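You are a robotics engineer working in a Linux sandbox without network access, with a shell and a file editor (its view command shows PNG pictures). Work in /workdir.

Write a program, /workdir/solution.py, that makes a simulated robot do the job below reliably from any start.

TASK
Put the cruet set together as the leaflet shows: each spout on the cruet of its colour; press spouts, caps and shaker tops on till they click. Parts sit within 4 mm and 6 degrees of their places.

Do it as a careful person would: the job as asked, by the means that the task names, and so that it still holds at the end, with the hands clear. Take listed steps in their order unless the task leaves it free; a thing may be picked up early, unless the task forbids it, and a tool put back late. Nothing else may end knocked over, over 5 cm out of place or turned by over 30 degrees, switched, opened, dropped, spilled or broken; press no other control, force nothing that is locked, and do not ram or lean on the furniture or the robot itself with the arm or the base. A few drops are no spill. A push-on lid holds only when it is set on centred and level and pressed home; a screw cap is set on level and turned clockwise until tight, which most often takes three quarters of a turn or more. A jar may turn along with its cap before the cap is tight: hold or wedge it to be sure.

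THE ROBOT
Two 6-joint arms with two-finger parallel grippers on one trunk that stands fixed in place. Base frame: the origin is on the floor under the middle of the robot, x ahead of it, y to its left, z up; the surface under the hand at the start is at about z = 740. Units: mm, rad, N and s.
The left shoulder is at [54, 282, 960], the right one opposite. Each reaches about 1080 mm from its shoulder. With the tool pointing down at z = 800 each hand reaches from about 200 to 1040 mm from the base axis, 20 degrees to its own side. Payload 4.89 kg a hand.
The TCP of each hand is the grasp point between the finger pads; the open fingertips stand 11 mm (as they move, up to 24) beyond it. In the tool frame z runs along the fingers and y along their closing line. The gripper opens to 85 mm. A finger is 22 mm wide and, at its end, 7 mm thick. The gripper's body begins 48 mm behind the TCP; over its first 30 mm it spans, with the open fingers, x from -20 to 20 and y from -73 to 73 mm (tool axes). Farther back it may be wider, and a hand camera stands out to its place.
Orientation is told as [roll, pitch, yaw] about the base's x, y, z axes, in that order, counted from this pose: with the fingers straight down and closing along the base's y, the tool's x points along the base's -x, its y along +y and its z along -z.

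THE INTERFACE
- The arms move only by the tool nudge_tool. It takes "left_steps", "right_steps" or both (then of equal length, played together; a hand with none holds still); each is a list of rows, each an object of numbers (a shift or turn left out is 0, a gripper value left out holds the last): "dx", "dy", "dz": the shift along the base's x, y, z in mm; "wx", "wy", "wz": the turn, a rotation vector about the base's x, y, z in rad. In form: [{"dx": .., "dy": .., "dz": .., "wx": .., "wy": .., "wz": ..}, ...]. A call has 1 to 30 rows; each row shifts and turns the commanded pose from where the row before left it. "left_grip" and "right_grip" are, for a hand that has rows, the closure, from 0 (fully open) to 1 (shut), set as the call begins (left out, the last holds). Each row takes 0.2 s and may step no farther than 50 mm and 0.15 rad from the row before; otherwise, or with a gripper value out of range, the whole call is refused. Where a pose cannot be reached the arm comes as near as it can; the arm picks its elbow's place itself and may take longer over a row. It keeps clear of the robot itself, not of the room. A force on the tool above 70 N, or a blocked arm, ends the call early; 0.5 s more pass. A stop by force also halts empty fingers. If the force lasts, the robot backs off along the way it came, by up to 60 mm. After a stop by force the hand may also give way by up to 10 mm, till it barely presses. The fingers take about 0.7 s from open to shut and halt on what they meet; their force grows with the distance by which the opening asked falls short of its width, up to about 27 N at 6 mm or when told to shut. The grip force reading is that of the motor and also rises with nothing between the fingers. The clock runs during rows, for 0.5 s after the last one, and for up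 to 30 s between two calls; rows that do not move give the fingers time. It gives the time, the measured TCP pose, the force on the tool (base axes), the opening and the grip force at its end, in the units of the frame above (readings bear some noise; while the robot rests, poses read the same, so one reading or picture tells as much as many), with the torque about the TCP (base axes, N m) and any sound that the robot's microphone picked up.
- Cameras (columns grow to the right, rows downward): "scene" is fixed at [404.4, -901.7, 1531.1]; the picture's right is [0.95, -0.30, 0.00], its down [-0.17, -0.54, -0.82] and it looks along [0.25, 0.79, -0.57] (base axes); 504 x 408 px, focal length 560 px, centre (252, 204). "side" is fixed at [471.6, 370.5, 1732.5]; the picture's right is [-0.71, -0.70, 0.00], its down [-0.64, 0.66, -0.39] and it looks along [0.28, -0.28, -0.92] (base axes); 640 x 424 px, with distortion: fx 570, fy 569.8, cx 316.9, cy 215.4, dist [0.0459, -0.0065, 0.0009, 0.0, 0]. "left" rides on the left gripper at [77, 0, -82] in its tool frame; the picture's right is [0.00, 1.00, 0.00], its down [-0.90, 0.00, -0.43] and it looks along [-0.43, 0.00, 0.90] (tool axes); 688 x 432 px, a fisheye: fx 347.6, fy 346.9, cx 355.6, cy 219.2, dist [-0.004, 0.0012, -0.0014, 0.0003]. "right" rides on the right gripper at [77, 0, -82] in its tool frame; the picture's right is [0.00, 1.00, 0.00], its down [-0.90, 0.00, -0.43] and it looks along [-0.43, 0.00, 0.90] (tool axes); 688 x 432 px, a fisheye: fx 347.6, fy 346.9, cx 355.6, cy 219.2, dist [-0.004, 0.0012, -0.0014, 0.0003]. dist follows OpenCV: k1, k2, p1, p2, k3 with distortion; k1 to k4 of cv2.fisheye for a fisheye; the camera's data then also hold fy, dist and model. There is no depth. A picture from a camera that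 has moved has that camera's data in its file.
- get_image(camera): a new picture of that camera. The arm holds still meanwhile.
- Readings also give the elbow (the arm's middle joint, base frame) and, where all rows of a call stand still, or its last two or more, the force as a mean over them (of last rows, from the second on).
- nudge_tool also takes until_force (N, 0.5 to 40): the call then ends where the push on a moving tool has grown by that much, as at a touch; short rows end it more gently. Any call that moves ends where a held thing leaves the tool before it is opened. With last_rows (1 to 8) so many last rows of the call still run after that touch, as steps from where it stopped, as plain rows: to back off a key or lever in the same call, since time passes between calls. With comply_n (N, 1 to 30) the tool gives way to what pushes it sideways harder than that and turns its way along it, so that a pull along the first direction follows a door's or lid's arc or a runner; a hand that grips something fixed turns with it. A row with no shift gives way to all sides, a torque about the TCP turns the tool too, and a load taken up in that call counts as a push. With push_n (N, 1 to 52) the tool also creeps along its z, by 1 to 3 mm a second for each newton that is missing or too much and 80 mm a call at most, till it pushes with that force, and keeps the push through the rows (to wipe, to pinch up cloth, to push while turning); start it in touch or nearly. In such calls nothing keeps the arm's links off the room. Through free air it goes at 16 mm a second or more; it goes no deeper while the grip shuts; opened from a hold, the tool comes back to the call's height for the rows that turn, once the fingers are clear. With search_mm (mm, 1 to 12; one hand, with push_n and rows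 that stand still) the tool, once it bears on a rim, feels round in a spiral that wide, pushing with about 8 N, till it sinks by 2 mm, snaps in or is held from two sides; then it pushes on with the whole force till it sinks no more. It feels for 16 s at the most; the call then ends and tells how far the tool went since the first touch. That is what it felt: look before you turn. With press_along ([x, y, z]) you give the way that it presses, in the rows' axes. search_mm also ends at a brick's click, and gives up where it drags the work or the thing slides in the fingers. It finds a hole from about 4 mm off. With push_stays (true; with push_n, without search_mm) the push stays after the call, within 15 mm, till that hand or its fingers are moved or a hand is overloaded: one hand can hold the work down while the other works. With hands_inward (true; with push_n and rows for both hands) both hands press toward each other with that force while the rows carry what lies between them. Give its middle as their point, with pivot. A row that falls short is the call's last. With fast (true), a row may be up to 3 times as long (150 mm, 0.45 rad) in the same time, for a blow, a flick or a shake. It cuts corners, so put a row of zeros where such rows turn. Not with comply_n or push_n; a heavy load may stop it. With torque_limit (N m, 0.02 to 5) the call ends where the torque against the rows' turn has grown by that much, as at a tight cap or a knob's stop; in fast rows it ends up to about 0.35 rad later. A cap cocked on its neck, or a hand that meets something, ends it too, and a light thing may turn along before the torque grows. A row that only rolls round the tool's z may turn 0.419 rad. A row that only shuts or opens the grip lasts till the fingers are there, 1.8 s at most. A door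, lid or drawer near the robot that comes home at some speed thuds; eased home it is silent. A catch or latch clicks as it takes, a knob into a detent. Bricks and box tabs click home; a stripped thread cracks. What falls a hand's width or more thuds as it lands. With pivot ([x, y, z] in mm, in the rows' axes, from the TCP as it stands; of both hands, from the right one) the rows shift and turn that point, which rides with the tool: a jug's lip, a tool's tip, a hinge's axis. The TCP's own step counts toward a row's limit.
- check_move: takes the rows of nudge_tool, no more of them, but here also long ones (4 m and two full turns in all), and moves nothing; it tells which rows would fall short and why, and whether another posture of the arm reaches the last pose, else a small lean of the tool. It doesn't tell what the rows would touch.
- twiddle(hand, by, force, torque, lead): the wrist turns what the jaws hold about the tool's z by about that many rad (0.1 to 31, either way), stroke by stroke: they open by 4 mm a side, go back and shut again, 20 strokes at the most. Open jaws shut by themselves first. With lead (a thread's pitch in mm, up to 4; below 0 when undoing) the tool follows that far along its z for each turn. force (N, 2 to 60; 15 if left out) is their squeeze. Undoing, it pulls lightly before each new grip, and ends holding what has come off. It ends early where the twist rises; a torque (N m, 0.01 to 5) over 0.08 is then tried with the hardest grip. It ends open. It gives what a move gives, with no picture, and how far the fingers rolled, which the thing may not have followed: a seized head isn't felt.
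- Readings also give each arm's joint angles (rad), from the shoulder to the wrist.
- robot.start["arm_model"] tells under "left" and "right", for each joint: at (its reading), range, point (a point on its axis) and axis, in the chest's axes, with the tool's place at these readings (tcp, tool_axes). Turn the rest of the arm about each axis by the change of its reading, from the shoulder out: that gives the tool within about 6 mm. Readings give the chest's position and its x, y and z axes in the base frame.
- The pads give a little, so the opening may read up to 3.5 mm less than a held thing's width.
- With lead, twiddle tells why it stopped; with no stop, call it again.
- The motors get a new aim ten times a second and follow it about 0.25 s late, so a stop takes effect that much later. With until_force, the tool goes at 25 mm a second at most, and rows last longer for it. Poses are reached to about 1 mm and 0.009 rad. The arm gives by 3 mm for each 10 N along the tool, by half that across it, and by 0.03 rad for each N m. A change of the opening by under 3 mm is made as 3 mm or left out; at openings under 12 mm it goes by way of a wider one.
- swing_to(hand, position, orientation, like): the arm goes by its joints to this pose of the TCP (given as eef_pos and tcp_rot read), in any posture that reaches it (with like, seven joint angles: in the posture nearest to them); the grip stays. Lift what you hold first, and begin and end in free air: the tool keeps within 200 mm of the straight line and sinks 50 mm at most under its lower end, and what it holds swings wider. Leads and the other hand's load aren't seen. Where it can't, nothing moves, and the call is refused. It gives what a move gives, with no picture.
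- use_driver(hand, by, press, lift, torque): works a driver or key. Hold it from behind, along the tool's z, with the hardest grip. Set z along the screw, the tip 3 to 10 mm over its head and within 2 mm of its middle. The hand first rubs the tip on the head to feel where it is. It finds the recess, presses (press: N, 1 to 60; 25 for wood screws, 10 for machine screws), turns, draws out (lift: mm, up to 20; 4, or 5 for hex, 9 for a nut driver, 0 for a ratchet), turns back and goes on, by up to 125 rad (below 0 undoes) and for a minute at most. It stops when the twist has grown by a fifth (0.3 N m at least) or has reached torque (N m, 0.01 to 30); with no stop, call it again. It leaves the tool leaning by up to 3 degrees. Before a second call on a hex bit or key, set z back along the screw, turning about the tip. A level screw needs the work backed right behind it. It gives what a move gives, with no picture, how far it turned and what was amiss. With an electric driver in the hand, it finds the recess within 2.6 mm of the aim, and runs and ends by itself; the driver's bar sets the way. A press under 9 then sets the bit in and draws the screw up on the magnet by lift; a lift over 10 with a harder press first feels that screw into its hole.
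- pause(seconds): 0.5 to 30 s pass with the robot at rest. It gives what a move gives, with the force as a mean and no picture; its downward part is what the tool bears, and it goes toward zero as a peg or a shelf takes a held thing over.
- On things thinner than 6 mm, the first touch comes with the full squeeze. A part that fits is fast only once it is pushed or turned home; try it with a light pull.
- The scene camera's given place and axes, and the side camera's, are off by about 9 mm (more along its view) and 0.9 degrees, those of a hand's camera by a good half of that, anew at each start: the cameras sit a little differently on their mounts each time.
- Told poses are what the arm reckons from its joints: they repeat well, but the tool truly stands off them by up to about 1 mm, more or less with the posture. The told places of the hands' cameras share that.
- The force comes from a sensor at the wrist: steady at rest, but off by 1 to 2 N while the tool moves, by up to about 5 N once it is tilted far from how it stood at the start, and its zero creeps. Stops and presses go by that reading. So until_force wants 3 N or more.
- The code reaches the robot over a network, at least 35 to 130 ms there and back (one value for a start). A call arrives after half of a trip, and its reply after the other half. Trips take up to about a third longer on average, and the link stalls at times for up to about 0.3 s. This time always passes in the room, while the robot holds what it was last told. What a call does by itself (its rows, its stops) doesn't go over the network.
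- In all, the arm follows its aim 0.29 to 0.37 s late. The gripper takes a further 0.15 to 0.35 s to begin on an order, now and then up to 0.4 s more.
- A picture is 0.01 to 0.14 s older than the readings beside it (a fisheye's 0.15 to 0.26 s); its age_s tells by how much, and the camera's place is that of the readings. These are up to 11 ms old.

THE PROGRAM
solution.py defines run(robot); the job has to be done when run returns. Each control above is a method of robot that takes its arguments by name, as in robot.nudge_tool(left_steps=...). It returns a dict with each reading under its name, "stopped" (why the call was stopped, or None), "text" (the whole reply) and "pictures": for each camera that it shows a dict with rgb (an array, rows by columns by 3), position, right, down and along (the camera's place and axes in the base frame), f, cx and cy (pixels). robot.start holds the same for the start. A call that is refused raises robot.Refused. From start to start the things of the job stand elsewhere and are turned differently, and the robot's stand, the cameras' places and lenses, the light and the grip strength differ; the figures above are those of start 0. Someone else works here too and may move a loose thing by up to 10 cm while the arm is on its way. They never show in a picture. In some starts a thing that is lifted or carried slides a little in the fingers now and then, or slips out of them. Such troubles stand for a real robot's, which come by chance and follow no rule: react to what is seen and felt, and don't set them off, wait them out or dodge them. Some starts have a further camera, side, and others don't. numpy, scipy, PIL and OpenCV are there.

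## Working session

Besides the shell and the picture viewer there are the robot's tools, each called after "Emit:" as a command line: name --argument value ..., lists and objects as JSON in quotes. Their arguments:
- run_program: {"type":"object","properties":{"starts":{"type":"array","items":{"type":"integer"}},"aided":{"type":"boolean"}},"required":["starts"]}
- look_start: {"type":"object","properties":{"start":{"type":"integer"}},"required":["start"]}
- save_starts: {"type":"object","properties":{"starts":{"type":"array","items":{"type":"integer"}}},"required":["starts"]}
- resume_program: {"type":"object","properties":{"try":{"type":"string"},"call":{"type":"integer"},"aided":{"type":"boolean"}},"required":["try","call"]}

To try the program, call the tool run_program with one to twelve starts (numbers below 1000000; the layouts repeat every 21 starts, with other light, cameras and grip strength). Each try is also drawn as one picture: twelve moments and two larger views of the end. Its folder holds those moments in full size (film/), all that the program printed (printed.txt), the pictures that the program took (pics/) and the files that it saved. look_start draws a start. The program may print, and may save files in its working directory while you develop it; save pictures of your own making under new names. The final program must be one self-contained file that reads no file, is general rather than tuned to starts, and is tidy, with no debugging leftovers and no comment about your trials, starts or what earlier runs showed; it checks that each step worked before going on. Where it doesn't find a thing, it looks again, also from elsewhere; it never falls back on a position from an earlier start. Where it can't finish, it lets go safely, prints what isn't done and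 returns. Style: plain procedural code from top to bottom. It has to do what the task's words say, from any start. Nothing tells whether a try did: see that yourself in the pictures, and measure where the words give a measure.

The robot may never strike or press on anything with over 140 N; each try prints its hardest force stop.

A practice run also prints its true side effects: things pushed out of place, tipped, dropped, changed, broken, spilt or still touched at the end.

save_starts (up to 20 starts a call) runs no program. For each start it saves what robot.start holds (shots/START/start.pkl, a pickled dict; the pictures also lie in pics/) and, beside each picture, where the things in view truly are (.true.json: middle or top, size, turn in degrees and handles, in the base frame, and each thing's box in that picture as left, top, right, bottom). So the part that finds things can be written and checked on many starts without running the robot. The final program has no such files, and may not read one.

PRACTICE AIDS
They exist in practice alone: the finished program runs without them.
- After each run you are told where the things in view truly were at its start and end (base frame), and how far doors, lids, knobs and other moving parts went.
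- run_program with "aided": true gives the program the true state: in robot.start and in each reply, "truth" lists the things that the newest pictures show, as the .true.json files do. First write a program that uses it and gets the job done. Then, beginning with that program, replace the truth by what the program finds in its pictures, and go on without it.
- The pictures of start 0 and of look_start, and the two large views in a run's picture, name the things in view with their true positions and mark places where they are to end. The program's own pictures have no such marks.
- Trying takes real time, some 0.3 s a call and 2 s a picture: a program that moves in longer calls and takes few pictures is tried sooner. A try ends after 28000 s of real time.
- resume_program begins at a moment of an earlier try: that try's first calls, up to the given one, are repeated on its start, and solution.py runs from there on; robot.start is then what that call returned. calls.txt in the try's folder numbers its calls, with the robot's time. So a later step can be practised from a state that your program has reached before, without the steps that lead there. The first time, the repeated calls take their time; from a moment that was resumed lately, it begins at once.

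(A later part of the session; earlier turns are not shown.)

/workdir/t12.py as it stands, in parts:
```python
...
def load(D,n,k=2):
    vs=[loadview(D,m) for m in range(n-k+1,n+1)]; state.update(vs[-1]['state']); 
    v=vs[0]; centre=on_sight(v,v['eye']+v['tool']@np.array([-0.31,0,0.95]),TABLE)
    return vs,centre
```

```bash
cd /workdir && sed -n 1,330p src/e_hands.py
```

```text
# ---------------------------------------------------------------- taking hold

def hand_points(width):
    """Points on the fingers, the gripper's body, the camera and the wrist, in the tool frame."""
    boxes = [(box, 5) for box in hand_boxes(width)[::3]] + [(box, 9) for box in hand_boxes(width)]
    boxes += [((-20, 20, -45, 45, -78, -48), 14), ((-40, 40, -45, 45, -160, -78), 20),
              ((55, 105, -24, 24, -120, -70), 12), ((-45, 45, -45, 45, -290, -160), 30)]
    grids = [np.meshgrid(*[np.linspace(a, b, int((b - a) / step) + 2) for a, b in np.reshape(box, (3, 2))])
             for box, step in boxes]
    return np.vstack([np.reshape(grid, (3, -1)).T for grid in grids])


def room_for(points, place, axes, others):
    """How far these points of the hand stay from other things, and those behind the fingers from the table."""
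    world = place + points @ axes.T
    extent = np.linalg.norm((world - place)[:, :2], axis=1).max() + 30
    gaps = [distance_to(other, world).min() for other in others
            if other['shape'] != 'tray' and apart(other['place'], place) < radius_of(other['shape']) + extent]
    above = world[world[:, 2] > state['stand']['place'][2] + 7]
    gaps += [distance_to(other, above).min() + 1 for other in others if other['shape'] == 'tray']
    return min(gaps + [world[points[:, 2] < -20, 2].min() - TRAY_FLOOR - 8])


def grasp_place(part, axes, along=0.0):
    """Where the TCP has to be to hold an upright part with the tool at these axes."""
    height, width = GRIPS[part['shape']][:2]
    tips = part['place'] + part['axes'] @ [along, 0, height + 11 * abs(axes[:, 0] @ part['axes'][:, 2])]
    return tips - fingertip(width) * axes[:, 2]


def seat_for(step, support, yaw=0.0):
    return thing(step['shape'], support['place'] + support['axes'] @ step['foot'],
                 support['axes'] @ spin(step.get('yaw', 0.0) + yaw))


def support_of(step):
    return state['stand'] if step['on'] == 'stand' else next(part for part in seated() if part['name'] == step['on'])


def plan_grasp(part, step):
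    """Chooses a hold that suits both the part's place and its seat. None if the arm does not reach them."""
    shape, support = part['shape'], support_of(step)
    yaws = np.arange(0, 2 * np.pi - 0.01, np.pi if shape in DIVIDERS else np.pi / 12)
    turns = np.arange(0, 2 * np.pi - 0.01, PERIOD[shape] or np.pi / 12)
    now = posture(state['place'], state['axes'])[1]

    def poses(item, pitch, along, rise):
        result = {}
        for k, yaw in enumerate(yaws):
            axes = item['axes'] @ tool_axes(yaw, pitch)
            place = grasp_place(item, axes, along)
            if reachable(place, axes) and reachable(place + rise * UP, axes, 808):
                result[k] = place, axes, posture(place, axes)[1]
        return result

    plans = []
    for pitch in (0, 0.15, 0.3, 0.45) + ((-0.15, -0.3) if len(yaws) > 2 else ()):
        for along in (0, 54, -54) if shape == 'long' else [0]:
            takes = poses(part, pitch, along, 50)
            puts = {}
            for turned in turns:
                if PERIOD[shape] or not puts:
                    puts[turned] = poses(seat_for(step, support, turned), pitch, along, 60)
                for k, take in takes.items():
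                    put = puts[turned].get(k) if PERIOD[shape] else puts[0].get((k + round(turned * 12 / np.pi)) % 24)
                    if put:
                        cost = (4 * abs(pitch) - 1.5 * min(pitch, 0) + abs(along) / 20 + 0.25 * abs(take[2] - now)
                                + 0.4 * abs(put[2] - take[2]) + 0.1 * abs(put[2]))
                        plans.append((cost, dict(yaw=yaws[k], pitch=pitch, along=along, turn=turned), take, put))
    hands = hand_points(GRIPS[shape][2]), hand_points(GRIPS[shape][1] + 8)
    neighbours = known(part), known(support if shape in LIDS else part)
    rooms, best = {}, (np.inf, None)
    for cost, plan, take, put in sorted(plans, key=lambda plan: plan[0]):
        if cost > best[0]:
            break
        for pose, points, others in zip((take, put), hands, neighbours):
            if id(pose) not in rooms:
                rooms[id(pose)] = room_for(points, *pose[:2], others)
            cost += max(0, 5 - rooms[id(pose)]) ** 2 / 6
        if cost < best[0]:
            best = cost, dict(plan, cost=cost)
    return best[1]


def forget(part):
    state['loose'] = [other for other in state['loose'] if other is not part]
    state['last seen'] = part['place']


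def pick_up(part, plan):
    """Goes over the part, measures it there and takes it. Tells whether it is held."""
    shape = part['shape']
    height, width, wide, _ = GRIPS[shape]
    down, up = height_of(shape) - height, part['axes'][:, 2]
    axes = part['axes'] @ tool_axes(plan['yaw'], plan['pitch'])
    hover = grasp_place(part, axes, plan['along']) + (down + 22) * up
    if shape in DIVIDERS:
        hover += 50 * axes[:, 1] * np.sign(axes[:, 1] @ (state['shoulder'] - hover))
    forget(part)
    if not travel(hover, axes, clear_height(), still=3, **grip(wide)):
        return False
    view, yaws = look(), (-0.06, -0.03, 0, 0.03, 0.06) if PERIOD[shape] else [0]
    near, moved = (measure(view, part, radius, known(), yaws) for radius in (5, 15))
    found = moved if moved['score'] > near['score'] + 0.08 else near
    #log 'PICK', show(found), found['place'] - part['place']
    if found['score'] < 0.12:
        return False
    axes = found['axes'] @ tool_axes(plan['yaw'], plan['pitch'])
    place = grasp_place(found, axes, plan['along'])
    move((place + (down + 8) * up, axes), step=25, still=2)
    if move((place + (down + 3) * up, axes), (place, axes), step=8, still=1, until_force=8):
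        set_opening(0)
        if abs(opening() - width) < 4:
            offset = axes.T @ (found['place'] - measured_pose()[0]) * [1, 0, 1]
            state['held'] = dict(found, place=offset, axes=axes.T @ found['axes'], turn=plan['turn'])
            shift(14 * up, step=7)
            return bool(state['held'])
        set_opening(wide)
    shift(50 * up)
    return False


def in_hand(view):
    """A list of what the fingers hold, in the base frame."""
    held = state['held']
    return [dict(held, place=view['tcp'] + view['tool'] @ held['place'], axes=view['tool'] @ held['axes'],
                 pivot=view['tcp'] + 14 * view['tool'][:, 2])] if held else []


def note_held(view, found):
    if found['score'] > 0.17:
        tool = view['tool']
        state['held'].update(place=tool.T @ (found['place'] - view['tcp']), axes=tool.T @ found['axes'])


def measure_divider(view, play):
    """Measures how far the held divider has slid lengthwise, which its ends show, and how it lies across."""
    expected = in_hand(view)[0]
    points, ways = outline(view, expected)
    ends = np.abs(ways[:, 1]) > 0.9
    slides = np.arange(-play, play + 0.1, 0.25)
    shifts = slides[:, None] * expected['axes'][:, 0]
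    scores = edge_score(view, expected, points[ends], ways[ends], shifts) if ends.any() else 0
    guess = dict(expected, place=expected['place'] + shifts[np.argmax(scores - 0.03 * (slides / play) ** 2)])
    found = fit([view], guess, [0.4, 0.5, 0.7, 0, 0, 0.006], frame=expected['axes'])
    #log 'HELD', '%.2f n %d' % (found['score'], found['count']), (found['place'] - expected['place']) @ expected['axes'], 'yaw', np.degrees(yaw_of(expected['axes'].T @ found['axes'])).round(2)
    note_held(view, found)


def slid_pose(view, expected, tilts, sideways):
    """The best fit of the held part as it may have slid up or down, twisted, tilted and slid sideways in the pads."""
    tool = view['tool']
    frame = np.c_[np.cross(tool[:, 1], UP), tool[:, 1], UP]
    slides = np.array([[x, 0, z] for x in sideways for z in np.arange(-12, 8.1, 1.0)])
    twists = np.arange(-0.24, 0.25, 0.04) if PERIOD[expected['shape']] else [0]
    best = (-np.inf, expected)
    for tilt in tilts:
        rotation = turn(tilt * tool[:, 1])
        for twist in twists:
            guess = dict(expected, place=expected['pivot'] + rotation @ (expected['place'] - expected['pivot']),
                         axes=rotation @ expected['axes'] @ spin(twist))
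            points, ways = outline(view, guess, step=2.5)
            if len(points) >= 12:
                scores = edge_score(view, guess, points, ways, slides @ frame.T, 1.3)
                scores -= 0.006 * np.abs(slides).sum(1) + 0.1 * abs(twist) + 0.3 * abs(tilt)
                if scores.max() > best[0]:
                    best = scores.max(), dict(guess, place=guess['place'] + frame @ slides[scores.argmax()])
    return fit([view], best[1], [0.4, 0.3, 1, 0, 0.004, 0.02 * (len(twists) > 1)], frame=frame)


def measure_held(view, in_doubt):
    """Measures how a bottle or lid sits between the pads. A large slide has to show clearly to be believed."""
    expected = in_hand(view)[0]
    foot = min(SOLIDS[expected['shape']], key=lambda solid: abs(2 * solid[2] - view['opening']))[0]
    tips = (view['tcp'] + fingertip(view['opening']) * view['tool'][:, 2] - expected['place'])[2]
    if foot > 10 and tips < foot:
        expected['place'] = expected['place'] - (foot + 4 - tips) * UP
        note_held(view, dict(expected, score=1))
        #log 'NOTE narrower hold', view['opening']
    found = slid_pose(view, expected, [0], [0])
    if in_doubt or found['score'] < 0.2:
        free = slid_pose(view, expected, np.arange(-0.24, 0.25, 0.06), np.arange(-6, 6.1, 0.75))
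        if free['score'] > max(0.25, 1.15 * found['score'] + 0.04):
            found = free
    #log 'HELD', '%.2f n %d' % (found['score'], found['count']), view['tool'].T @ (found['place'] - expected['place']), np.degrees(Rotation.from_matrix(view['tool'].T @ found['axes'] @ state['held']['axes'].T).as_rotvec()).round(1)
    note_held(view, found)


def tool_for(seat):
    """The tool's pose that brings the held part to this pose."""
    axes = seat['axes'] @ state['held']['axes'].T
    return seat['place'] - axes @ state['held']['place'], axes


def let_go():
    """Opens the fingers a little and lifts them clear."""
    shape = state['held']['shape']
    state['held'] = None
    set_opening(max(GRIPS[shape][1], opening()) + 8)
    move((state['place'] + 12 * UP, state['axes']), (drawn_in(state['place'] + 48 * UP, state['axes']), state['axes']),
         step=20, still=3)


# ---------------------------------------------------------------- standing fallen parts up

def room_at(part, others):
    """How much more room a part has round it than it needs to stand level and to be taken again."""
    rims = rims_of(part)
    gaps = [np.abs(beside(tray, rims)).min() - 8 for name, tray in state['trays'].items() if name == 'teal']
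    gaps += [beside(tray, rims).min() - 8 for name, tray in state['trays'].items() if name == 'grey']
    gaps += [distance_to(other, rims).min() - 22 for other in others if other['shape'] not in HOLLOWS]
    return min(gaps + [beside(state['stand'], rims).min() - 30])


def set_down(pitch):
    """Puts the held part on a free spot of the table or of the teal tray, with the tool at this pitch."""
    held, others = state['held'], known() + [state['easel']]
    options = []
    for yaw in np.arange(0, 2 * np.pi, np.pi / 6):
        axes = tool_axes(yaw, pitch)
        low = (rims_of(held) @ axes.T)[:, 2].min()
        for site in [on_floor(on_table(x, y)) for x in range(-120, 121, 30) for y in range(-390, 391, 30)]:
            place = at_height(site - axes @ middle_of(held), site[2] - low)
            if reachable(place, axes, 760) and reachable(at_height(place, 950), axes):
                cost = (abs(apart(place, state['shoulder']) - 600) / 200 + 0.3 * abs(posture(place, axes)[1])
                        + (held['shape'] in LIDS and not tray_under(site)))
                options.append((cost, place, axes))
    points, best = hand_points(opening() + 10), (-np.inf, state['place'], state['axes'])
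    for _, place, axes in sorted(options, key=lambda option: option[0]):
        part = dict(held, place=place + axes @ held['place'], axes=axes @ held['axes'])
        room = room_at(part, others)
        if room > best[0]:
            room = min(room, room_for(points, place, axes, others) - 3)
        if room > best[0] and not upright(part):
            room = min(room, 3.5 - plan_rescue(part)['cost'])
        if room > best[0]:
            best = room, place, axes
        if room > 0:
            break
    _, place, axes = best
    #log 'SETDOWN', round(best[0], 1), place, angles_of(place, axes), posture(place, axes)
    travel(place + 25 * UP, axes, clear_height() + 40)
    if state['held']:
        move((place - 12 * UP, axes), step=5, until_force=6)
        state['last seen'] = on_floor(place + axes @ middle_of(held))
    if state['held']:
        let_go()


def plan_rescue(part):
    """Chooses a hold on a fallen part, and the pitch at which it will stand, or else lie in a better place."""
    shape = part['shape']
    _, top, _, half, _ = SOLIDS[shape][0]
    width = top if shape in DIVIDERS else 2 * half
    holds = [(tool_axes(0, 0, side * np.pi / 2) @ spin(flip) @ turn([0, pitch, 0]), 0.0, 0.0)
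             for side in (1, -1) for flip in (0, np.pi) for pitch in (0, 0.3, -0.3)] if shape in DIVIDERS else []
    for angle in np.arange(-3.15, 3.1, 0.15) if not holds else []:
        pitch = np.clip(angle, -0.6, 1.1)
        stands = abs(angle - pitch) < (0.45 if shape in LIDS else 0.15)
        pitch = pitch if stands else angle - np.sign(angle) * np.pi / 2
        if -0.61 < pitch < 1.11:
            holds += [(tool_axes(twist, angle), pitch, 0.5 * pitch ** 2 + (2 * abs(angle - pitch) if stands else 4))
                      for twist in np.arange(0, 2 * np.pi - 0.01, PERIOD[shape] or np.pi / 12)]
    middle = part['place'] + (17 if shape in DIVIDERS else 0.6 * top) * part['axes'][:, 2]
    floor = on_floor(middle)[2]
    others, best = known(part) + [state['easel']], dict(cost=np.inf)
    for hold, pitch, cost in holds:
        axes = part['axes'] @ hold
        tips = middle + (6 if shape in LIDS else 10) * axes[:, 2]
        too_low = max(0, floor + 0.5 + np.abs(axes[2, :2]) @ [11.5, width / 2 + 8] - tips[2])
        place = tips - (fingertip(width) + too_low / max(0.3, -axes[2, 2])) * axes[:, 2]
        cost += 4 * (1 + axes[2, 2]) + 30 * axes[2, 1] ** 2
        if axes[2, 2] < -0.35 and cost < best['cost'] and reachable(place, axes) and reachable(place + 50 * UP, axes):
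            for wide in (width + 20, width + 10):
                room = room_for(hand_points(wide), place, axes, others)
                total = cost + max(0, 3 - room) ** 2 / 4 + 5 / (wide - width)
                if total < best['cost']:
                    best = dict(place=place, axes=axes, pitch=pitch, width=width, wide=wide, cost=total)
    return best


def change_to_faces():
    """The right hand holds the divider by its end while the left one changes its hold from the edges to the faces."""
    held, first, second = state['held'], tool_axes(0, 0, np.pi / 4), tool_axes(np.pi / 2, -np.pi / 4)
    inward, top = second[:, 2], -second[:, 0]
    flat = max((first @ turn([0, -np.pi / 2, 0]) @ spin(yaw) for yaw in (0, np.pi)),
               key=lambda axes: -top @ axes @ held['axes'][2])
    travel(*tool_for(thing(held['shape'], HANDOVER - 17 * flat[:, 2], flat)), HANDOVER[2], still=1)
    if not state['held']:
        return
    state['held'] = None
    end = HANDOVER - (SOLIDS[held['shape']][0][2] - 22 + fingertip(6)) * inward
    axes = tool_axes(*np.sign(state['axes'][1, 0]) * np.array([-np.pi / 2, -np.pi / 4]))
    take_hand('right')
    move((end - 55 * inward, first), **grip(45))
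    move((end, first), step=12, until_force=10)
    set_opening(0)
    if opening() > 3:
        take_hand('left')
        set_opening(55)
        move((HANDOVER + 85 * top, axes))
        take_hand('right')
        send([np.r_[0, 0, 0, Rotation.from_matrix(second @ first.T).as_rotvec() / 12]] * 12)
        take_hand('left')
        move((HANDOVER + (4 + fingertip(6)) * top, axes), step=12, until_force=10, **grip(35))
        set_opening(0)
        held = dict(held, place=np.array([0, 0, 21 + fingertip(6)]), axes=POINTING_DOWN)
        take_hand('right')
    set_opening(30)
    shift(-60 * inward)
    move((PARKING, tool_axes(0)))
    take_hand('left')
    state['held'] = held if opening() > 3 else None


def stand_up(part):
    """Takes a fallen part and sets it down on a free spot: upright, or turned as far as one hold allows."""
    plan = plan_rescue(part)
    forget(part)
    #log 'RESCUE', plan['cost'] < 99 and (plan['place'], angles_of(plan['place'], plan['axes']), {k: round(v, 2) for k, v in plan.items() if np.ndim(v) == 0})
    if plan['cost'] > 12:
        return
    place, axes = plan['place'], plan['axes']
    if travel(at_height(place, rims_of(part)[:, 2].max() + 45), axes, clear_height() + 40, **grip(plan['wide'])):
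        move((place, axes), step=8, until_force=7)
        set_opening(0)
        if abs(opening() - plan['width']) < 5:
            offset = axes.T @ (part['place'] - measured_pose()[0])
```

```bash
cd /workdir && sed -n 330,630p src/e_hands.py; cat hooks.py exp7.py build.py
```

```text
            offset = axes.T @ (part['place'] - measured_pose()[0])
            offset[1] -= (axes.T @ (middle_of(part) - measured_pose()[0]))[1]
            state['held'] = dict(part, place=offset, axes=axes.T @ part['axes'])
        else:
            set_opening(plan['wide'])
    shift(30 * UP, step=10)
    if state['held'] and part['shape'] in DIVIDERS:
        change_to_faces()
    if state['held']:
        set_down(plan['pitch'])


# ---------------------------------------------------------------- putting parts in

def press(force, lowest):
    """Presses down harder and harder, till a click, this force or this height, then eases off."""
    idle = reading('wrist_force')[2]
    for _ in range(15):
        push = reading('wrist_force')[2] - idle
        #log 'PRESS', round(push, 1), round(reading('eef_pos')[2] - lowest, 1), state['clicked']
        if state['clicked'] or push > force or reading('eef_pos')[2] < lowest:
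            break
        shift(-np.clip(0.5 * (force - push), 3, 8 if push < 4 else 3) * UP, step=4)
    if state['place'][2] < reading('eef_pos')[2] - 2:
        move((at_height(state['place'], reading('eef_pos')[2] - 0.5), state['axes']))


def hover_by(seat):
    """Takes the held part over its seat, a lid a little aside so that it does not hide its neck."""
    shape = seat['shape']
    place, axes = tool_for(seat)
    place = place + (GRIPS[shape][3] + play_of(seat)) * UP
    if shape in LIDS:
        place = at_height(place - (SOLIDS[shape][0][2] + 12) * heading(yaw_of(axes)), max(place[2], clear_height() - 4))
    travel(drawn_in(place, axes), axes, clear_height() if apart(state['place'], place) > 100 else place[2], still=3)


def show_end(seat):
    """Holds a divider over the stand so that the camera sees its end against the stand's floor."""
    held, half = state['held'], SOLIDS[seat['shape']][0][2]
    end = held['place'] + held['axes'] @ [half * np.sign(held['axes'][0, 0]), 0, 17]
    for tilt in (0, -0.15, 0.15, -0.3, 0.3, -0.45):
        axes = tool_for(seat)[1] @ turn([0, tilt, 0])
        ray = axes @ (end - CAMERA_PLACE)
        behind = seat['place'] + (half - 30) * heading(yaw_of(axes))
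        place = behind + ray * (65 + 2 * half * abs(tilt)) / ray[2] - axes @ end
        if reachable(place, axes, 808):
            break
    travel(drawn_in(place, axes), axes, clear_height() if apart(state['place'], place) > 120 else place[2], still=3)


def aim_at_seat(step, in_doubt):
    """Hovers by the seat with the part, and measures the part and what is to carry it. Gives the seat, or None."""
    shape, turned = step['shape'], state['held']['turn']
    for last in (False, False, True):
        if shape in DIVIDERS:
            show_end(seat_for(step, state['stand'], turned))
            if state['held']:
                measure_divider(look(), 8 if in_doubt else 4)
        if state['held']:
            hover_by(seat_for(step, support_of(step), turned))
        if not state['held']:
            break
        view = look()
        if shape not in DIVIDERS:
            measure_held(view, in_doubt)
        if shape in LIDS:
            support = support_of(step)
            found = measure(view, support, 3, known(support) + in_hand(view))
            #log 'SUPPORT', show(found), found['place'] - support['place']
            if found['score'] > 0.15:
                return seat_for(step, found, turned)
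        seen = follow_stand(view)
        if not state['held']:
            break
        if seen and shape not in LIDS and (last or apart(view['tcp'], reading('eef_pos')) < 2):
            return seat_for(step, state['stand'], turned)
    return None


def level_on_rim(step):
    """Presses the held divider on the stand's wall that runs the same way. This sets it level between the pads."""
    wall = (np.sign(step['foot'][0]) * 87, 0, 46)
    if step['shape'] == 'long':
        wall = (0, 59 * np.sign(state['stand']['axes'][:, 1] @ (state['shoulder'] - state['stand']['place'])), 46)
    rim = seat_for(dict(step, foot=wall), state['stand'], state['held']['turn'])
    place, axes = tool_for(rim)
    travel(place + 30 * UP, axes, place[2] + 35)
    if not move((place - 14 * UP, axes), step=4, until_force=9) and state['held']:
        #log 'LEVEL', reading('eef_pos') - place
        state['held']['place'] = state['held']['place'] - (reading('eef_pos')[2] - place[2]) * UP @ axes


def put_in(step):
    """Lowers the held part lightly into its seat. Gives the seat with how far short of it the part is, or None."""
    shape, depth = step['shape'], GRIPS[step['shape']][3]
    spacing = 0.7 if shape in DIVIDERS else 1.2
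    for tries, aside in enumerate(((0, 0), (0, 0), (1, 0), (-1, 0), (0, 1), (0, -1))):
        seat = aim_at_seat(step, tries > 0)
        if seat is None:
            return None
        place, axes = tool_for(seat)
        place = place + spacing * seat['axes'] @ [*aside, 0]
        state['clicked'] = False
        move((at_height(place, state['place'][2]), axes), (place + (depth + 9) * UP, axes),
             (place + (depth + 5) * UP, axes), step=15, still=2)
        move((place + (depth + 2) * UP, axes), (place - 5 * UP, axes), step=3.5, until_force=4)
        #log 'TOUCH', step['name'], (reading('eef_pos')[2] - place[2]).round(1), reading('eef_pos') - place
        #log-truth step
        short = reading('eef_pos')[2] - place[2]
        if state['held'] and (shape in LIDS or 1.5 < short < 10):
            press(11 if shape == 'cap' and short < 4 else 7, place[2] - 3)
        if not state['held']:
            return None
        short = reading('eef_pos')[2] - place[2]
        if state['clicked'] or short < 5.5:
            return dict(seat, short=short)
        move((at_height(state['place'], place[2] + depth + 10), axes), step=12)
        if shape in DIVIDERS and state['held']:
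            level_on_rim(step)
        if not state['held']:
            return None
    return None


def check_seated(seat):
    """Looks at the part in its seat, if need be from a second side. Gives it as it was found there, or None."""
    for yaw in (None, 1.2):
        view = look() if yaw is None else look_at(middle_of(seat), 170, yaw)
        found = measure(view, seat, 2, [] if seat['shape'] in DIVIDERS else known())
        #log 'RESULT', show(found), found['place'] - seat['place']
        if found['score'] > 0.15:
            return found
    return None


def press_home(part):
    """Presses on a part's top with shut fingers, a lid till it clicks. Gives how far short of its seat it stays."""
    lid = part['shape'] in LIDS
    top = part['place'] + (height_of(part['shape']) + 1.3 * lid) * UP
    axes = tool_axes(yaw_of(state['axes'] @ POINTING_DOWN))
    if not reachable(top + 50 * UP, axes):
        axes = state['axes']
    edge = 9 * np.clip(axes[2, 0] / 0.14, -1, 1) * axes[:, 0]
    place = top + edge - fingertip(0) * axes[:, 2] + 2 * abs(axes[2, 0]) * UP
    move((at_height(place, state['place'][2]), axes), still=2, **grip(12 * (part['shape'] == 'bottle')))
    move((place + 14 * UP, axes), step=15)
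    move((place + 3 * UP, axes), step=5, until_force=6)
    press(34 if lid else 12, place[2] - 8)
    short = reading('eef_pos')[2] - place[2]
    #log 'PRESSED', state['clicked'], round(short, 1)
    move((drawn_in(place + 28 * UP, axes), axes))
    return short


# ---------------------------------------------------------------- the grey tray

def slide_tray(distance):
    """Pinches the grey tray by its near rim and slides it toward the robot, or back."""
    tray = state['trays']['grey']
    back = tray['axes'][:, 1] * np.sign(tray['axes'][:, 1] @ (tray['place'] - state['shoulder']))
    rim = tray['place'] - 148 * back + 7 * UP
    axes = min((tool_axes(np.arctan2(back[1], back[0]) + side * np.pi / 2) for side in (1, -1)),
               key=lambda axes: abs(posture(rim, axes)[1]))
    place = rim + fingertip(4) * UP
    travel(place + 22 * UP, axes, clear_height(), **grip(22))
    pinched = move((place, axes), step=8, until_force=5)
    if pinched:
        set_opening(0)
        pinched = 2 < opening() < 7
        if pinched:
            start = state['place']
            shift(-distance * back, step=10, still=1)
            by = at_height(state['place'] - start, 0)
            for item in [part for part in state['loose'] if tray_under(part['place']) is tray] + [tray]:
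                item['place'] = item['place'] + by
            state['slid'] -= by @ back
        set_opening(20)
    shift(40 * UP)


def put_tray_back():
    for yaw in (0, 0.9, -0.9):
        if abs(state['slid']) > 15:
            follow_tray('grey', [look_at(state['trays']['grey']['place'], 330, yaw)])
            slide_tray(-state['slid'])


def bring_within_reach():
    """Slides the grey tray nearer, as far as that gives a better hold of the dividers and keeps clear of the stand."""
    tray, stand = state['trays']['grey'], state['stand']
    back = tray['axes'][:, 1] * np.sign(tray['axes'][:, 1] @ (tray['place'] - state['shoulder']))
    dividers = [part for part in state['loose'] if part['shape'] in DIVIDERS and tray_under(part['place']) is tray]
    corners = stand['place'] + ring(8, 93, 65, 0, 8)[0] @ stand['axes'].T
    costs = {}
    for distance in range(0, 140, 10):
        if distance and distance_to(dict(tray, place=tray['place'] - distance * back), corners).min() < 6:
            break
        plans = [plan_grasp(dict(part, place=part['place'] - distance * back), still_wanted(part['shape'])[0])
                 for part in dividers]
        costs[distance] = sum(plan['cost'] if plan else 20 for plan in plans) + distance / 30 + 3 * bool(distance)
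    distance = min(costs, key=costs.get)
    #log 'SLIDE', distance, np.array(list(costs.values()))
    if distance:
        slide_tray(distance + 4)


# ---------------------------------------------------------------- the job

def do_step(step):
    """Fetches a part and seats it, beginning anew if it is lost or sits badly. Tells whether it is in its seat."""
    for _ in range(9):
        part = loose_part(step)
        if part and not upright(part):
            stand_up(part)
            continue
        plan = part and plan_grasp(part, step)
        if not plan:
            return False
        #log 'PLAN', plan
        seat = pick_up(part, plan) and put_in(step)
        if not seat:
            if state['held']:
                set_down(plan['pitch'])
            continue
        let_go()
        state['last seen'] = on_floor(seat['place'])
        found, short = check_seated(seat), seat['short']
        home = state['clicked'] if step['shape'] in LIDS else short < 1.5
        for _ in range(2):
            if found and not home:
                short = press_home(found)
                home = state['clicked'] if step['shape'] in LIDS else -5 < short < 2.5
        if home or (found and -5 < short < 2.5):
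            stand, found = state['stand'], found or seat
            state['seated'].append(thing(step['shape'], (found['place'] - stand['place']) @ stand['axes'],
                                         stand['axes'].T @ found['axes'], name=step['name'], home=home))
            del state['last seen']
            return True
        if found and short > 0:
            state['loose'].append(dict(found, place=found['place'] + short * UP, colour=step.get('colour'),
                                       shade=part['shade']))
    return False


def report():
    """Looks the set over from two sides and prints what is not done."""
    views = [look_at(state['stand']['place'] + 80 * UP, 230, yaw) for yaw in (1.0, 0)]
    parts = {part['name']: part for part in seated()}
    unseen = [name for name, part in parts.items() if part['shape'] in LIDS
              and best_of(measure(view, part, 3, known(part)) for view in views)['score'] < 0.13]
    faults = {'Not done': [step['name'] for step in STEPS if step['name'] not in parts],
              'In place, but no click was heard': [name for name, part in parts.items() if not part['home']],
              'Not seen in its place at the end': unseen}
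    for fault, names in faults.items():
        if names:
            print(f"{fault}: {', '.join(names)}.")
    if not any(faults.values()):
        print('The cruet set is put together.')


def assemble():
    """Finds the parts and seats them one after the other, as far as that succeeds."""
    if state['trays']:
        for name, shapes in TRAYS.items():
            survey(state['trays'][name]['place'], shapes)
        bring_within_reach()
    for step in STEPS:
        #log '=====', step['name']
        if not do_step(step):
            return
        if step['shape'] == 'long':
            put_tray_back()


def run(robot):
    state.update(robot=robot, reply=robot.start, mount=np.zeros(6), held=None, clicked=False, stand=None, trays={},
                 loose=[], seated=[], shades={}, searches=0, slid=0.0)
    take_hand('right')
    move((PARKING, tool_axes(0)))
    take_hand('left')
    if not find_stand(robot):
        print('Nothing is done: the stand was not found.')
        return
    find_trays()
    lay_out_table()
    try:
        assemble()
    except robot.Refused as reason:
        print(f'The robot refused a move: {reason}')
        take_hand('left')
        if state['held']:
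            set_down(0.0)
    #log '=====', 'end'
    put_tray_back()
    report()
    move((drawn_in(state['place'] + 120 * UP, state['axes']), state['axes']))

# ---- DEV HOOKS
import pickle as _pk, time as _tm, copy as _cp
np.set_printoptions(precision=2,suppress=True,linewidth=250)
_LOG=open('log.txt','w'); _N={'v':0,'c':0}
def log(*a): print(re_.sub(r'np.float\d+\(([^)]*)\)',lambda m:'%.2f'%float(m[1]),' '.join(map(str,a))),file=_LOG,flush=True)
import re as re_
def _snap(): return {k:v for k,v in state.items() if k not in('robot','reply')}
_send=send
def send(rows,**o):
    ok=_send(rows,**o); r=state['reply']; h=state['hand']; _N['c']+=(len(rows)+29)//30
    extra=[l for l in r['text'].split('\n') if not l.startswith(('t:','left_','right_','chest','left joints','right joints','stops so far'))]
    ex=' | '.join(extra).replace("the force on the tool changed by as much as was asked; the commanded pose now lies on the row's line, as far along as the tool got",'TOUCH').replace(' (left hand)','')
    d=np.sum(rows,0); o={k:round(v,2) if isinstance(v,float) else v for k,v in o.items()}
    log(f"  #{_N['c']} {'R ' if h=='right' else ''}t={r['t']} n={len(rows)} d={np.round(d[:3],1)} {o if o else ''} p={r[h+'_eef_pos']} F={r[h+'_wrist_force']} w={r[h+'_gripper_width']} {ex}".replace(', ',','))
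    return ok
_look=look
def look():
    v=_look(); _N['v']+=1; _N['c']+=1
    d={k:x for k,x in v.items() if k not in('image','rgb','clear')}; d['mount']=state['mount']; d['truth']=state['reply'].get('truth'); d['state']=_snap(); d['call']=_N['c']
    _pk.dump(d,open(f"v{_N['v']:03d}.pkl",'wb')); cv2.imwrite(f"v{_N['v']:03d}.png",v['rgb'][:,:,::-1])
    v['n']=_N['v']
    log(f"  #{_N['c']} VIEW {_N['v']}")
    return v
def logtruth(step):
    h=state['held']
    if h:
        p,ax=measured_pose(); e=dict(h,place=p+ax@h['place'],axes=ax@h['axes'])
        for t in state['reply'].get('truth',[]):
            if np.linalg.norm(np.array(t['centre'])-middle_of(e))<11: log('   TRUTH',t['name'],t['centre'],t['yaw'],'tilt',t['tilt'],'off',ax.T@(t['centre']-middle_of(e)))
def show(f): return f"{f['shape']} {f['place']} yaw {np.degrees(yaw_of(f['axes'])):.1f} score {f['score']:.2f} n {f.get('count')}"
def _truth(shape,p):
    keys={'short':'short','long':'long','cap':'spout cap','spout':'cruet spout','top':'shaker top'}
    return [(t['name'][:12],t['centre'],t['tilt']) for t in state['reply'].get('truth',[]) if (keys[shape] in t['name'] if shape in keys else t['name'].endswith(('cruet','shaker'))) and (t['tilt']>3 or apart(t['centre'],p)<60)]
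def logsearch(kind,place): log('SURVEYED',place,_truth(kind[0],place))

# practice harness: opens the fingers on the way to the seat at the first try of some steps
_pick=pick_up; _DROPPED=set()
def pick_up(part,plan):
    ok=_pick(part,plan); step=state['cur']
    if ok and step['name'] not in _DROPPED and step['name'] in DROPS:
        _DROPPED.add(step['name'])
        h=clear_height(); f=DROPS[step['name']]; seat=seat_for(step,support_of(step))
        goal=state['place']+f*(seat['place']-state['place'])
        travel(drawn_in(at_height(goal,h),state['axes']),state['axes'],h)
        held=state['held']; state['held']=None; p=reading('eef_pos')
        shift(at_height(seat['place']-p,0)*0.15,**grip(GRIPS[step['shape']][1]+6)); send([np.zeros(6)]*3)
        state['last seen']=at_height(reading('eef_pos'),TABLE); log('DROP',round(f,2),p)
        return False
    return ok
_do=do_step
def do_step(step):
    state['cur']=step
    if step['name'] not in ONLY: return True
    if step['on']!='stand' and step['on'] not in [p['name'] for p in state['seated']]: return True
    if not _do(step): log('FAILED',step['name'])
    return True
DROPS={'white bottle':0.6,'black shaker top':0.5,'brown bottle':0.75,'brown spout':0.7,'brown spout cap':0.45,'blue spout':0.85,'blue spout cap':0.7}
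ONLY=list(DROPS)+['short divider 1','short divider 2','long divider','black bottle','blue bottle']
import sys,glob,re
def source(dev):
    out=[];skip=False
    for f in sorted(glob.glob('/workdir/src/*.py')):
        for l in open(f):
            t=l.strip(); ind=l[:len(l)-len(l.lstrip())]
            if t=='#if dev': skip=not dev
            elif t=='#endif': skip=False
            elif skip: pass
            elif t.startswith('#log-truth '): out+=[f'{ind}logtruth({t[11:]})\n']*dev
            elif t.startswith('#log-search '): out+=[f'{ind}logsearch({t[12:]})\n']*dev
            elif t.startswith('#log '): out+=[f'{ind}log({t[5:]})\n']*dev
            else: out.append(l)
    return ''.join(out)
if __name__=='__main__':
    src=source(len(sys.argv)>1)
    for f in sys.argv[1:]: src+=open('/workdir/'+f).read()
    open('/workdir/solution.py','w').write(src.rstrip('\n')+'\n')
    compile(src,'s','exec')
```

```bash
cd /workdir && ls runs | tail -12; grep -n "would meet" runs/022*/log.txt | cut -c1-420 | head -30; cat ed.py
```

```text
018_start46
018_start47
018_start48
018_start50
019_start53
019_start55
020_start56
020_start57
021_start53
021_start55
022_start35
022_start44
runs/022_start35/log.txt:1321:  #442 t=941.4 n=11 d=[-46.   21.7   0.1] {'left_grip': 0.0} p=[197.5,248.4,883.5] F=[0.7,-0.4,-0.2] w=85.2 left hand out of reach,approached as far as the arm can: row 6 (row 6: the arm would meet the robot's body; short by 6.0 mm and 0.122 rad)
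runs/022_start35/log.txt:1323:  #444 t=942.3 n=14 d=[-21.8  -8.8   0.6] {'left_grip': 0.0} p=[197.6,248.4,883.5] F=[0.7,-0.4,-0.2] w=85.2 left hand out of reach,approached as far as the arm can: row 1 (row 1: the arm would meet the robot's body; short by 2.0 mm and 0.122 rad)
runs/022_start35/log.txt:1952:  #506 t=1181.5 n=11 d=[-45.7  21.9   0.3] {'left_grip': 0.0} p=[197.3,247.1,884.0] F=[0.4,0.1,-0.5] w=85.2 left hand out of reach,approached as far as the arm can: row 6 (row 6: the arm would meet the robot's body; short by 5.0 mm and 0.087 rad)
runs/022_start35/log.txt:1954:  #508 t=1182.4 n=14 d=[-20.4  -8.8   0.1] {'left_grip': 0.0} p=[197.3,247.2,883.5] F=[0.5,-0.1,-0.4] w=85.2 left hand out of reach,approached as far as the arm can: row 1 (row 1: the arm would meet the robot's body; short by 2.0 mm and 0.122 rad)
runs/022_start35/log.txt:1964:  #510 t=1185.0 n=20 d=[210.9 621.5 -79.8] {'left_grip': 0.46} p=[197.3,247.2,883.5] F=[0.1,-0.1,-0.2] w=45.9 left hand out of reach,approached as far as the arm can: row 1 (row 1: the arm would meet the robot's body; short by 44.0 mm and 0.087 rad)
runs/022_start35/log.txt:1965:  #511 t=1186.5 n=19 d=[207.4 613.8  73.8] {'left_grip': 0.0} p=[197.3,247.2,883.5] F=[0.3,-0.5,-0.3] w=85.2 left hand out of reach,approached as far as the arm can: row 1 (row 1: the arm would meet the robot's body; short by 41.0 mm and 0.122 rad)
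runs/022_start35/log.txt:1967:  #513 t=1187.4 n=27 d=[190.4 661.   69.2] {'left_grip': 0.0} p=[197.3,247.2,883.5] F=[0.5,-0.4,-0.5] w=85.2 left hand out of reach,approached as far as the arm can: row 1 (row 1: the arm would meet the robot's body; short by 29.0 mm and 0.122 rad)
runs/022_start35/log.txt:2032:  #515 t=1192.8 n=18 d=[204.2 616.4  73.8] {'left_grip': 0.0} p=[197.3,247.2,883.5] F=[0.7,-0.3,-0.3] w=85.2 left hand out of reach,approached as far as the arm can: row 1 (row 1: the arm would meet the robot's body; short by 44.0 mm and 0.105 rad)
runs/022_start35/log.txt:2034:  #517 t=1193.7 n=23 d=[211.9 666.   69.2] {'left_grip': 0.0} p=[197.3,247.2,883.5] F=[0.6,-0.1,-0.5] w=85.2 left hand out of reach,approached as far as the arm can: row 1 (row 1: the arm would meet the robot's body; short by 35.0 mm and 0.122 rad)
runs/022_start35/log.txt:2099:  #519 t=1199.1 n=19 d=[241.2 629.3  69.8] {'left_grip': 0.0} p=[197.3,247.2,883.5] F=[0.5,-0.2,-0.3] w=85.2 left hand out of reach,approached as far as the arm can: row 1 (row 1: the arm would meet the robot's body; short by 42.0 mm and 0.052 rad)
runs/022_start35/log.txt:2101:  #521 t=1200.0 n=20 d=[273.9 667.4  65.2] {'left_grip': 0.0} p=[197.3,247.2,883.5] F=[0.3,-0.2,-0.4] w=85.2 left hand out of reach,approached as far as the arm can: row 1 (row 1: the arm would meet the robot's body; short by 43.0 mm and 0.105 rad)
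runs/022_start35/log.txt:2166:  #523 t=1205.5 n=12 d=[195.  343.8  69.8] {'left_grip': 0.0} p=[225.6,297.0,893.9] F=[0.1,0.1,-0.5] w=85.2 left hand out of reach,approached as far as the arm can: row 2 (row 2: the arm would meet the robot's body; short by 31.0 mm and 0.017 rad)
runs/022_start35/log.txt:2528:  #551 t=1326.5 n=11 d=[-45.2  22.2   0.1] {'left_grip': 0.0} p=[196.9,246.4,884.6] F=[0.3,-0.4,-0.2] w=85.2 left hand out of reach,approached as far as the arm can: row 6 (row 6: the arm would meet the robot's body; short by 5.0 mm and 0.087 rad)
runs/022_start35/log.txt:2530:  #553 t=1327.4 n=14 d=[-20.3  -9.3  -0.5] {'left_grip': 0.0} p=[197.0,246.4,884.6] F=[0.8,-0.3,-0.2] w=85.2 left hand out of reach,approached as far as the arm can: row 1 (row 1: the arm would meet the robot's body; short by 2.0 mm and 0.122 rad)
runs/022_start35/log.txt:2540:  #555 t=1330.2 n=20 d=[211.  621.  -80.9] {'left_grip': 0.46} p=[196.2,246.6,884.6] F=[0.8,-0.3,-0.5] w=45.9 left hand out of reach,approached as far as the arm can: row 1 (row 1: the arm would meet the robot's body; short by 44.0 mm and 0.087 rad)
runs/022_start44/log.txt:1404:  #373 t=1079.7 n=22 d=[ -58.8 -219.5  -19.3]  p=[492.4,-222.0,924.6] F=[0.3,-0.4,-1.5] w=34.4 left hand out of reach,approached as far as the arm can: row 14 (row 14: the arm would meet the other arm; short by 7.0 mm and 0.052 rad)
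runs/022_start44/log.txt:1407:  #377 t=1090.8 n=6 d=[ 0.  0. 48.]  p=[478.7,-281.5,780.2] F=[0.8,-0.9,-2.5] w=44.0 left hand out of reach,approached as far as the arm can: row 2 (row 2: the arm would meet the other arm; short by 15.0 mm and 0.0 rad)
runs/022_start44/log.txt:1408:  #378 t=1092.3 n=15 d=[ 17.6   7.7 176.7] {'left_grip': 0.0} p=[478.7,-281.5,780.2] F=[0.5,-0.8,-2.3] w=85.1 left hand out of reach,approached as far as the arm can: row 1 (row 1: the arm would meet the other arm; short by 35.0 mm and 0.0 rad)
runs/022_start44/log.txt:1410:  #380 t=1093.2 n=18 d=[ -9.    1.5 172.1] {'left_grip': 0.0} p=[478.7,-281.5,780.2] F=[0.5,-0.3,-2.6] w=85.1 left hand out of reach,approached as far as the arm can: row 1 (row 1: the arm would meet the other arm; short by 35.0 mm and 0.0 rad)
runs/022_start44/log.txt:1418:  #382 t=1096.8 n=20 d=[13.9  8.7 39.6] {'left_grip': 0.46} p=[478.7,-281.5,780.2] F=[0.6,-0.4,-2.5] w=46.2 left hand out of reach,approached as far as the arm can: row 1 (row 1: the arm would meet the other arm; short by 35.0 mm and 0.0 rad)
runs/022_start44/log.txt:1419:  #383 t=1098.3 n=23 d=[  8.3  15.1 176.7] {'left_grip': 0.0} p=[478.7,-281.5,780.2] F=[0.7,-0.7,-2.5] w=85.1 left hand out of reach,approached as far as the arm can: row 1 (row 1: the arm would meet the other arm; short by 35.0 mm and 0.0 rad)
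runs/022_start44/log.txt:1421:  #385 t=1099.3 n=29 d=[ 58.4  11.  172.1] {'left_grip': 0.0} p=[478.7,-281.5,780.2] F=[0.3,-0.5,-2.3] w=85.1 left hand out of reach,approached as far as the arm can: row 1 (row 1: the arm would meet the other arm; short by 35.0 mm and 0.0 rad)
runs/022_start44/log.txt:1429:  #387 t=1102.9 n=20 d=[13.9  8.7 39.6] {'left_grip': 0.46} p=[478.7,-281.5,780.2] F=[0.3,-0.3,-2.4] w=46.2 left hand out of reach,approached as far as the arm can: row 1 (row 1: the arm would meet the other arm; short by 35.0 mm and 0.0 rad)
runs/022_start44/log.txt:1430:  #388 t=1104.4 n=19 d=[ 12.   16.9 176.7] {'left_grip': 0.0} p=[478.7,-281.5,780.2] F=[0.6,-0.6,-2.3] w=85.1 left hand out of reach,approached as far as the arm can: row 1 (row 1: the arm would meet the other arm; short by 35.0 mm and 0.0 rad)
runs/022_start44/log.txt:1432:  #390 t=1105.4 n=25 d=[ 30.8  24.4 172.1] {'left_grip': 0.0} p=[478.7,-281.5,780.2] F=[0.4,-0.8,-2.4] w=85.1 left hand out of reach,approached as far as the arm can: row 1 (row 1: the arm would meet the other arm; short by 35.0 mm and 0.0 rad)
runs/022_start44/log.txt:1440:  #392 t=1109.0 n=20 d=[13.9  8.7 39.6] {'left_grip': 0.46} p=[478.7,-281.5,780.2] F=[0.1,-0.9,-2.4] w=46.2 left hand out of reach,approached as far as the arm can: row 1 (row 1: the arm would meet the other arm; short by 35.0 mm and 0.0 rad)
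runs/022_start44/log.txt:1441:  #393 t=1110.5 n=17 d=[ 16.2  16.8 176.7] {'left_grip': 0.0} p=[478.7,-281.5,780.2] F=[0.4,-0.7,-2.2] w=85.1 left hand out of reach,approached as far as the arm can: row 1 (row 1: the arm would meet the other arm; short by 35.0 mm and 0.0 rad)
runs/022_start44/log.txt:1443:  #395 t=1111.5 n=21 d=[  8.   23.3 172.1] {'left_grip': 0.0} p=[478.7,-281.5,780.2] F=[0.7,-0.4,-2.3] w=85.1 left hand out of reach,approached as far as the arm can: row 1 (row 1: the arm would meet the other arm; short by 35.0 mm and 0.0 rad)
runs/022_start44/log.txt:1451:  #397 t=1115.0 n=20 d=[13.9  8.7 39.6] {'left_grip': 0.46} p=[478.7,-281.5,780.2] F=[0.4,-0.4,-2.4] w=46.2 left hand out of reach,approached as far as the arm can: row 1 (row 1: the arm would meet the other arm; short by 35.0 mm and 0.0 rad)
runs/022_start44/log.txt:1452:  #398 t=1116.6 n=15 d=[ 19.8  14.7 176.7] {'left_grip': 0.0} p=[478.7,-281.5,780.2] F=[0.2,-0.5,-2.3] w=85.1 left hand out of reach,approached as far as the arm can: row 1 (row 1: the arm would meet the other arm; short by 35.0 mm and 0.0 rad)
def sub(f,*pairs):
    f='/workdir/src/'+f; s=open(f).read()
    for a,b in pairs:
        assert s.count(a)==1,(f,a,s.count(a))
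        s=s.replace(a,b)
    open(f,'w').write(s)
def between(f,a,b,new):
    f='/workdir/src/'+f; s=open(f).read(); i=s.index(a); j=s.index(b,i) if b else len(s)
    open(f,'w').write(s[:i]+new+s[j:])
```

```bash
cd /workdir && sed -n 1305,1325p runs/022_start35/log.txt | cut -c1-260; echo; sed -n 1398,1409p runs/022_start44/log.txt | cut -c1-300
```

```text
  fallen? top [225.91  60.41 762.7 ] yaw 58.8 score 0.05 n 204 tilt 132 [-0.01 -0.04  0.57] True
  fallen? top [218.71  51.25 750.5 ] yaw 40.4 score 0.03 n 196 tilt 40 [-0.02 -0.05  0.56] True
  fallen? top [221.5   45.93 757.27] yaw 85.8 score 0.06 n 222 tilt 87 [-0.02 -0.04  0.57] True
  fallen? top [218.9   56.04 751.96] yaw -48.4 score 0.05 n 226 tilt 40 [-0.02 -0.05  0.56] True
  fallen? top [220.96 249.42 754.3 ] yaw 17.4 score 0.03 n 254 tilt 40 [-0.02 -0.05  0.4 ] True
  fallen? top [230.32 253.34 765.72] yaw 23.5 score 0.02 n 249 tilt 133 [-0.02 -0.05  0.4 ] True
  fallen? top [224.45 240.06 757.85] yaw 92.9 score -0.02 n 325 tilt 92 [-0.02 -0.05  0.41] True
  fallen? top [228.43 234.08 763.64] yaw 56.6 score 0.02 n 285 tilt 132 [ 0.04 -0.05  0.16] True
  fallen? top [220.19 250.72 758.46] yaw -31.3 score 0.02 n 299 tilt 90 [-0.02 -0.05  0.4 ] True
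  fallen? top [202.37 169.47 758.75] yaw 113.3 score -0.01 n 330 tilt 89 [-0.03 -0.   -0.32] True
  fallen? top [196.06 193.61 761.61] yaw 105.5 score 0.02 n 320 tilt 136 [-0.04 -0.01 -0.29] True
  fallen? top [198.99 190.47 750.35] yaw 130.3 score 0.04 n 299 tilt 35 [-0.03 -0.03  0.48] True
  fallen? top [200.41 191.2  761.13] yaw 30.9 score 0.04 n 261 tilt 136 [-0.03 -0.01 -0.38] True
  fallen? top [190.08 178.31 750.19] yaw 177.0 score 0.13 n 299 tilt 54 [-0.03 -0.03  0.08] False
  #440 t=939.4 n=8 d=[-179.6   82.9  -64.9] {'left_grip': 0.0} p=[226.7,234.7,883.9] F=[0.6,-0.4,-0.8] w=85.2 
  #441 VIEW 104
  #442 t=941.4 n=11 d=[-46.   21.7   0.1] {'left_grip': 0.0} p=[197.5,248.4,883.5] F=[0.7,-0.4,-0.2] w=85.2 left hand out of reach,approached as far as the arm can: row 6 (row 6: the arm would meet the robot's body; short by 6.0 mm and 0.122 rad)
  #443 VIEW 105
  #444 t=942.3 n=14 d=[-21.8  -8.8   0.6] {'left_grip': 0.0} p=[197.6,248.4,883.5] F=[0.7,-0.4,-0.2] w=85.2 left hand out of reach,approached as far as the arm can: row 1 (row 1: the arm would meet the robot's body; short by 2.0 mm and 0.122 rad)
  #445 VIEW 106
  fallen? top [188.97 241.9  758.27] yaw 19.2 score 0.00 n 447 tilt 93 [-0.02 -0.06  0.12] True

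RESCUE (array([535.06, -68.36, 776.91]), array([-0.  , -0.34, -1.56]), {'pitch': 1.10, 'width': 36, 'wide': 56, 'cost': 1.29})
  #369 t=1069.5 n=19 d=[ 12.6   1.3 -62.2] {'left_grip': 0.34} p=[534.2,-68.1,823.6] F=[0.0,0.4,1.4] w=56.2 
  #370 t=1072.1 n=6 d=[  0.    0.  -46.9] {'until_force': 7} p=[534.2,-67.8,777.3] F=[0.4,0.2,1.8] w=56.2 
  #371 t=1074.2 n=1 d=[0. 0. 0.] {'left_grip': 1.0} p=[533.8,-67.7,777.3] F=[1.3,0.5,3.2] w=34.4 
  #372 t=1075.7 n=4 d=[ 0.  0. 30.]  p=[534.0,-67.9,806.7] F=[1.2,0.6,0.6] w=34.4 
SETDOWN 0.6 [ 476.26 -287.84  762.6 ] [ 0.    1.1  -2.62] (741.40, -1.37, -1.14, 889.89)
  #373 t=1079.7 n=22 d=[ -58.8 -219.5  -19.3]  p=[492.4,-222.0,924.6] F=[0.3,-0.4,-1.5] w=34.4 left hand out of reach,approached as far as the arm can: row 14 (row 14: the arm would meet the other arm; short by 7.0 mm and 0.052 rad)
  #375 t=1088.4 n=38 d=[ -16.1  -65.8 -174. ] {'until_force': 6} p=[478.9,-281.6,764.6] F=[0.9,-1.8,-0.8] w=34.4 stopped in row 7: TOUCH
  #376 t=1089.7 n=1 d=[0. 0. 0.] {'left_grip': 0.49} p=[478.8,-281.5,764.6] F=[0.9,-1.1,-1.6] w=44.0 
  #377 t=1090.8 n=6 d=[ 0.  0. 48.]  p=[478.7,-281.5,780.2] F=[0.8,-0.9,-2.5] w=44.0 left hand out of reach,approached as far as the arm can: row 2 (row 2: the arm would meet the other arm; short by 15.0 mm and 0.0 rad)
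  #378 t=1092.3 n=15 d=[ 17.6   7.7 176.7] {'left_grip': 0.0} p=[478.7,-281.5,780.2] F=[0.5,-0.8,-2.3] w=85.1 left hand out of reach,approached as far as the arm can: row 1 (row 1: the arm would meet the other arm; short by 35.0 mm and 0.0 rad)
  #379 VIEW 108
```

```bash
cd /workdir && python3 - <<'E'
import pickle,numpy as np
for k in (0,1):
    s=pickle.load(open(f'shots/{k}/start.pkl','rb'))
    print(k,s['right_eef_pos'],s['left_eef_pos'],s['pictures']['scene']['position'],s['pictures']['scene']['along'])
E
ls runs/020_start56 runs/020_start56/film | head -40
```

```text
0 [560.8, -193.6, 1058.1] [672.3, 259.7, 1067.6] [ 404.4 -901.7 1531.1] [ 0.2477  0.7864 -0.5658]
1 [469.1, 68.2, 1092.4] [206.1, 925.8, 1064.7] [ 153.8  -71.4 1592.1] [ 0.2914  0.5471 -0.7847]
runs/020_start56:
calls.txt
film
film.png
pics
printed.txt
solution.py

runs/020_start56/film:
00_0s.png
01_29s.png
02_60s.png
03_90s.png
04_116s.png
05_151s.png
06_190s.png
07_236s.png
08_299s.png
09_397s.png
10_490s.png
11_593s.png
```

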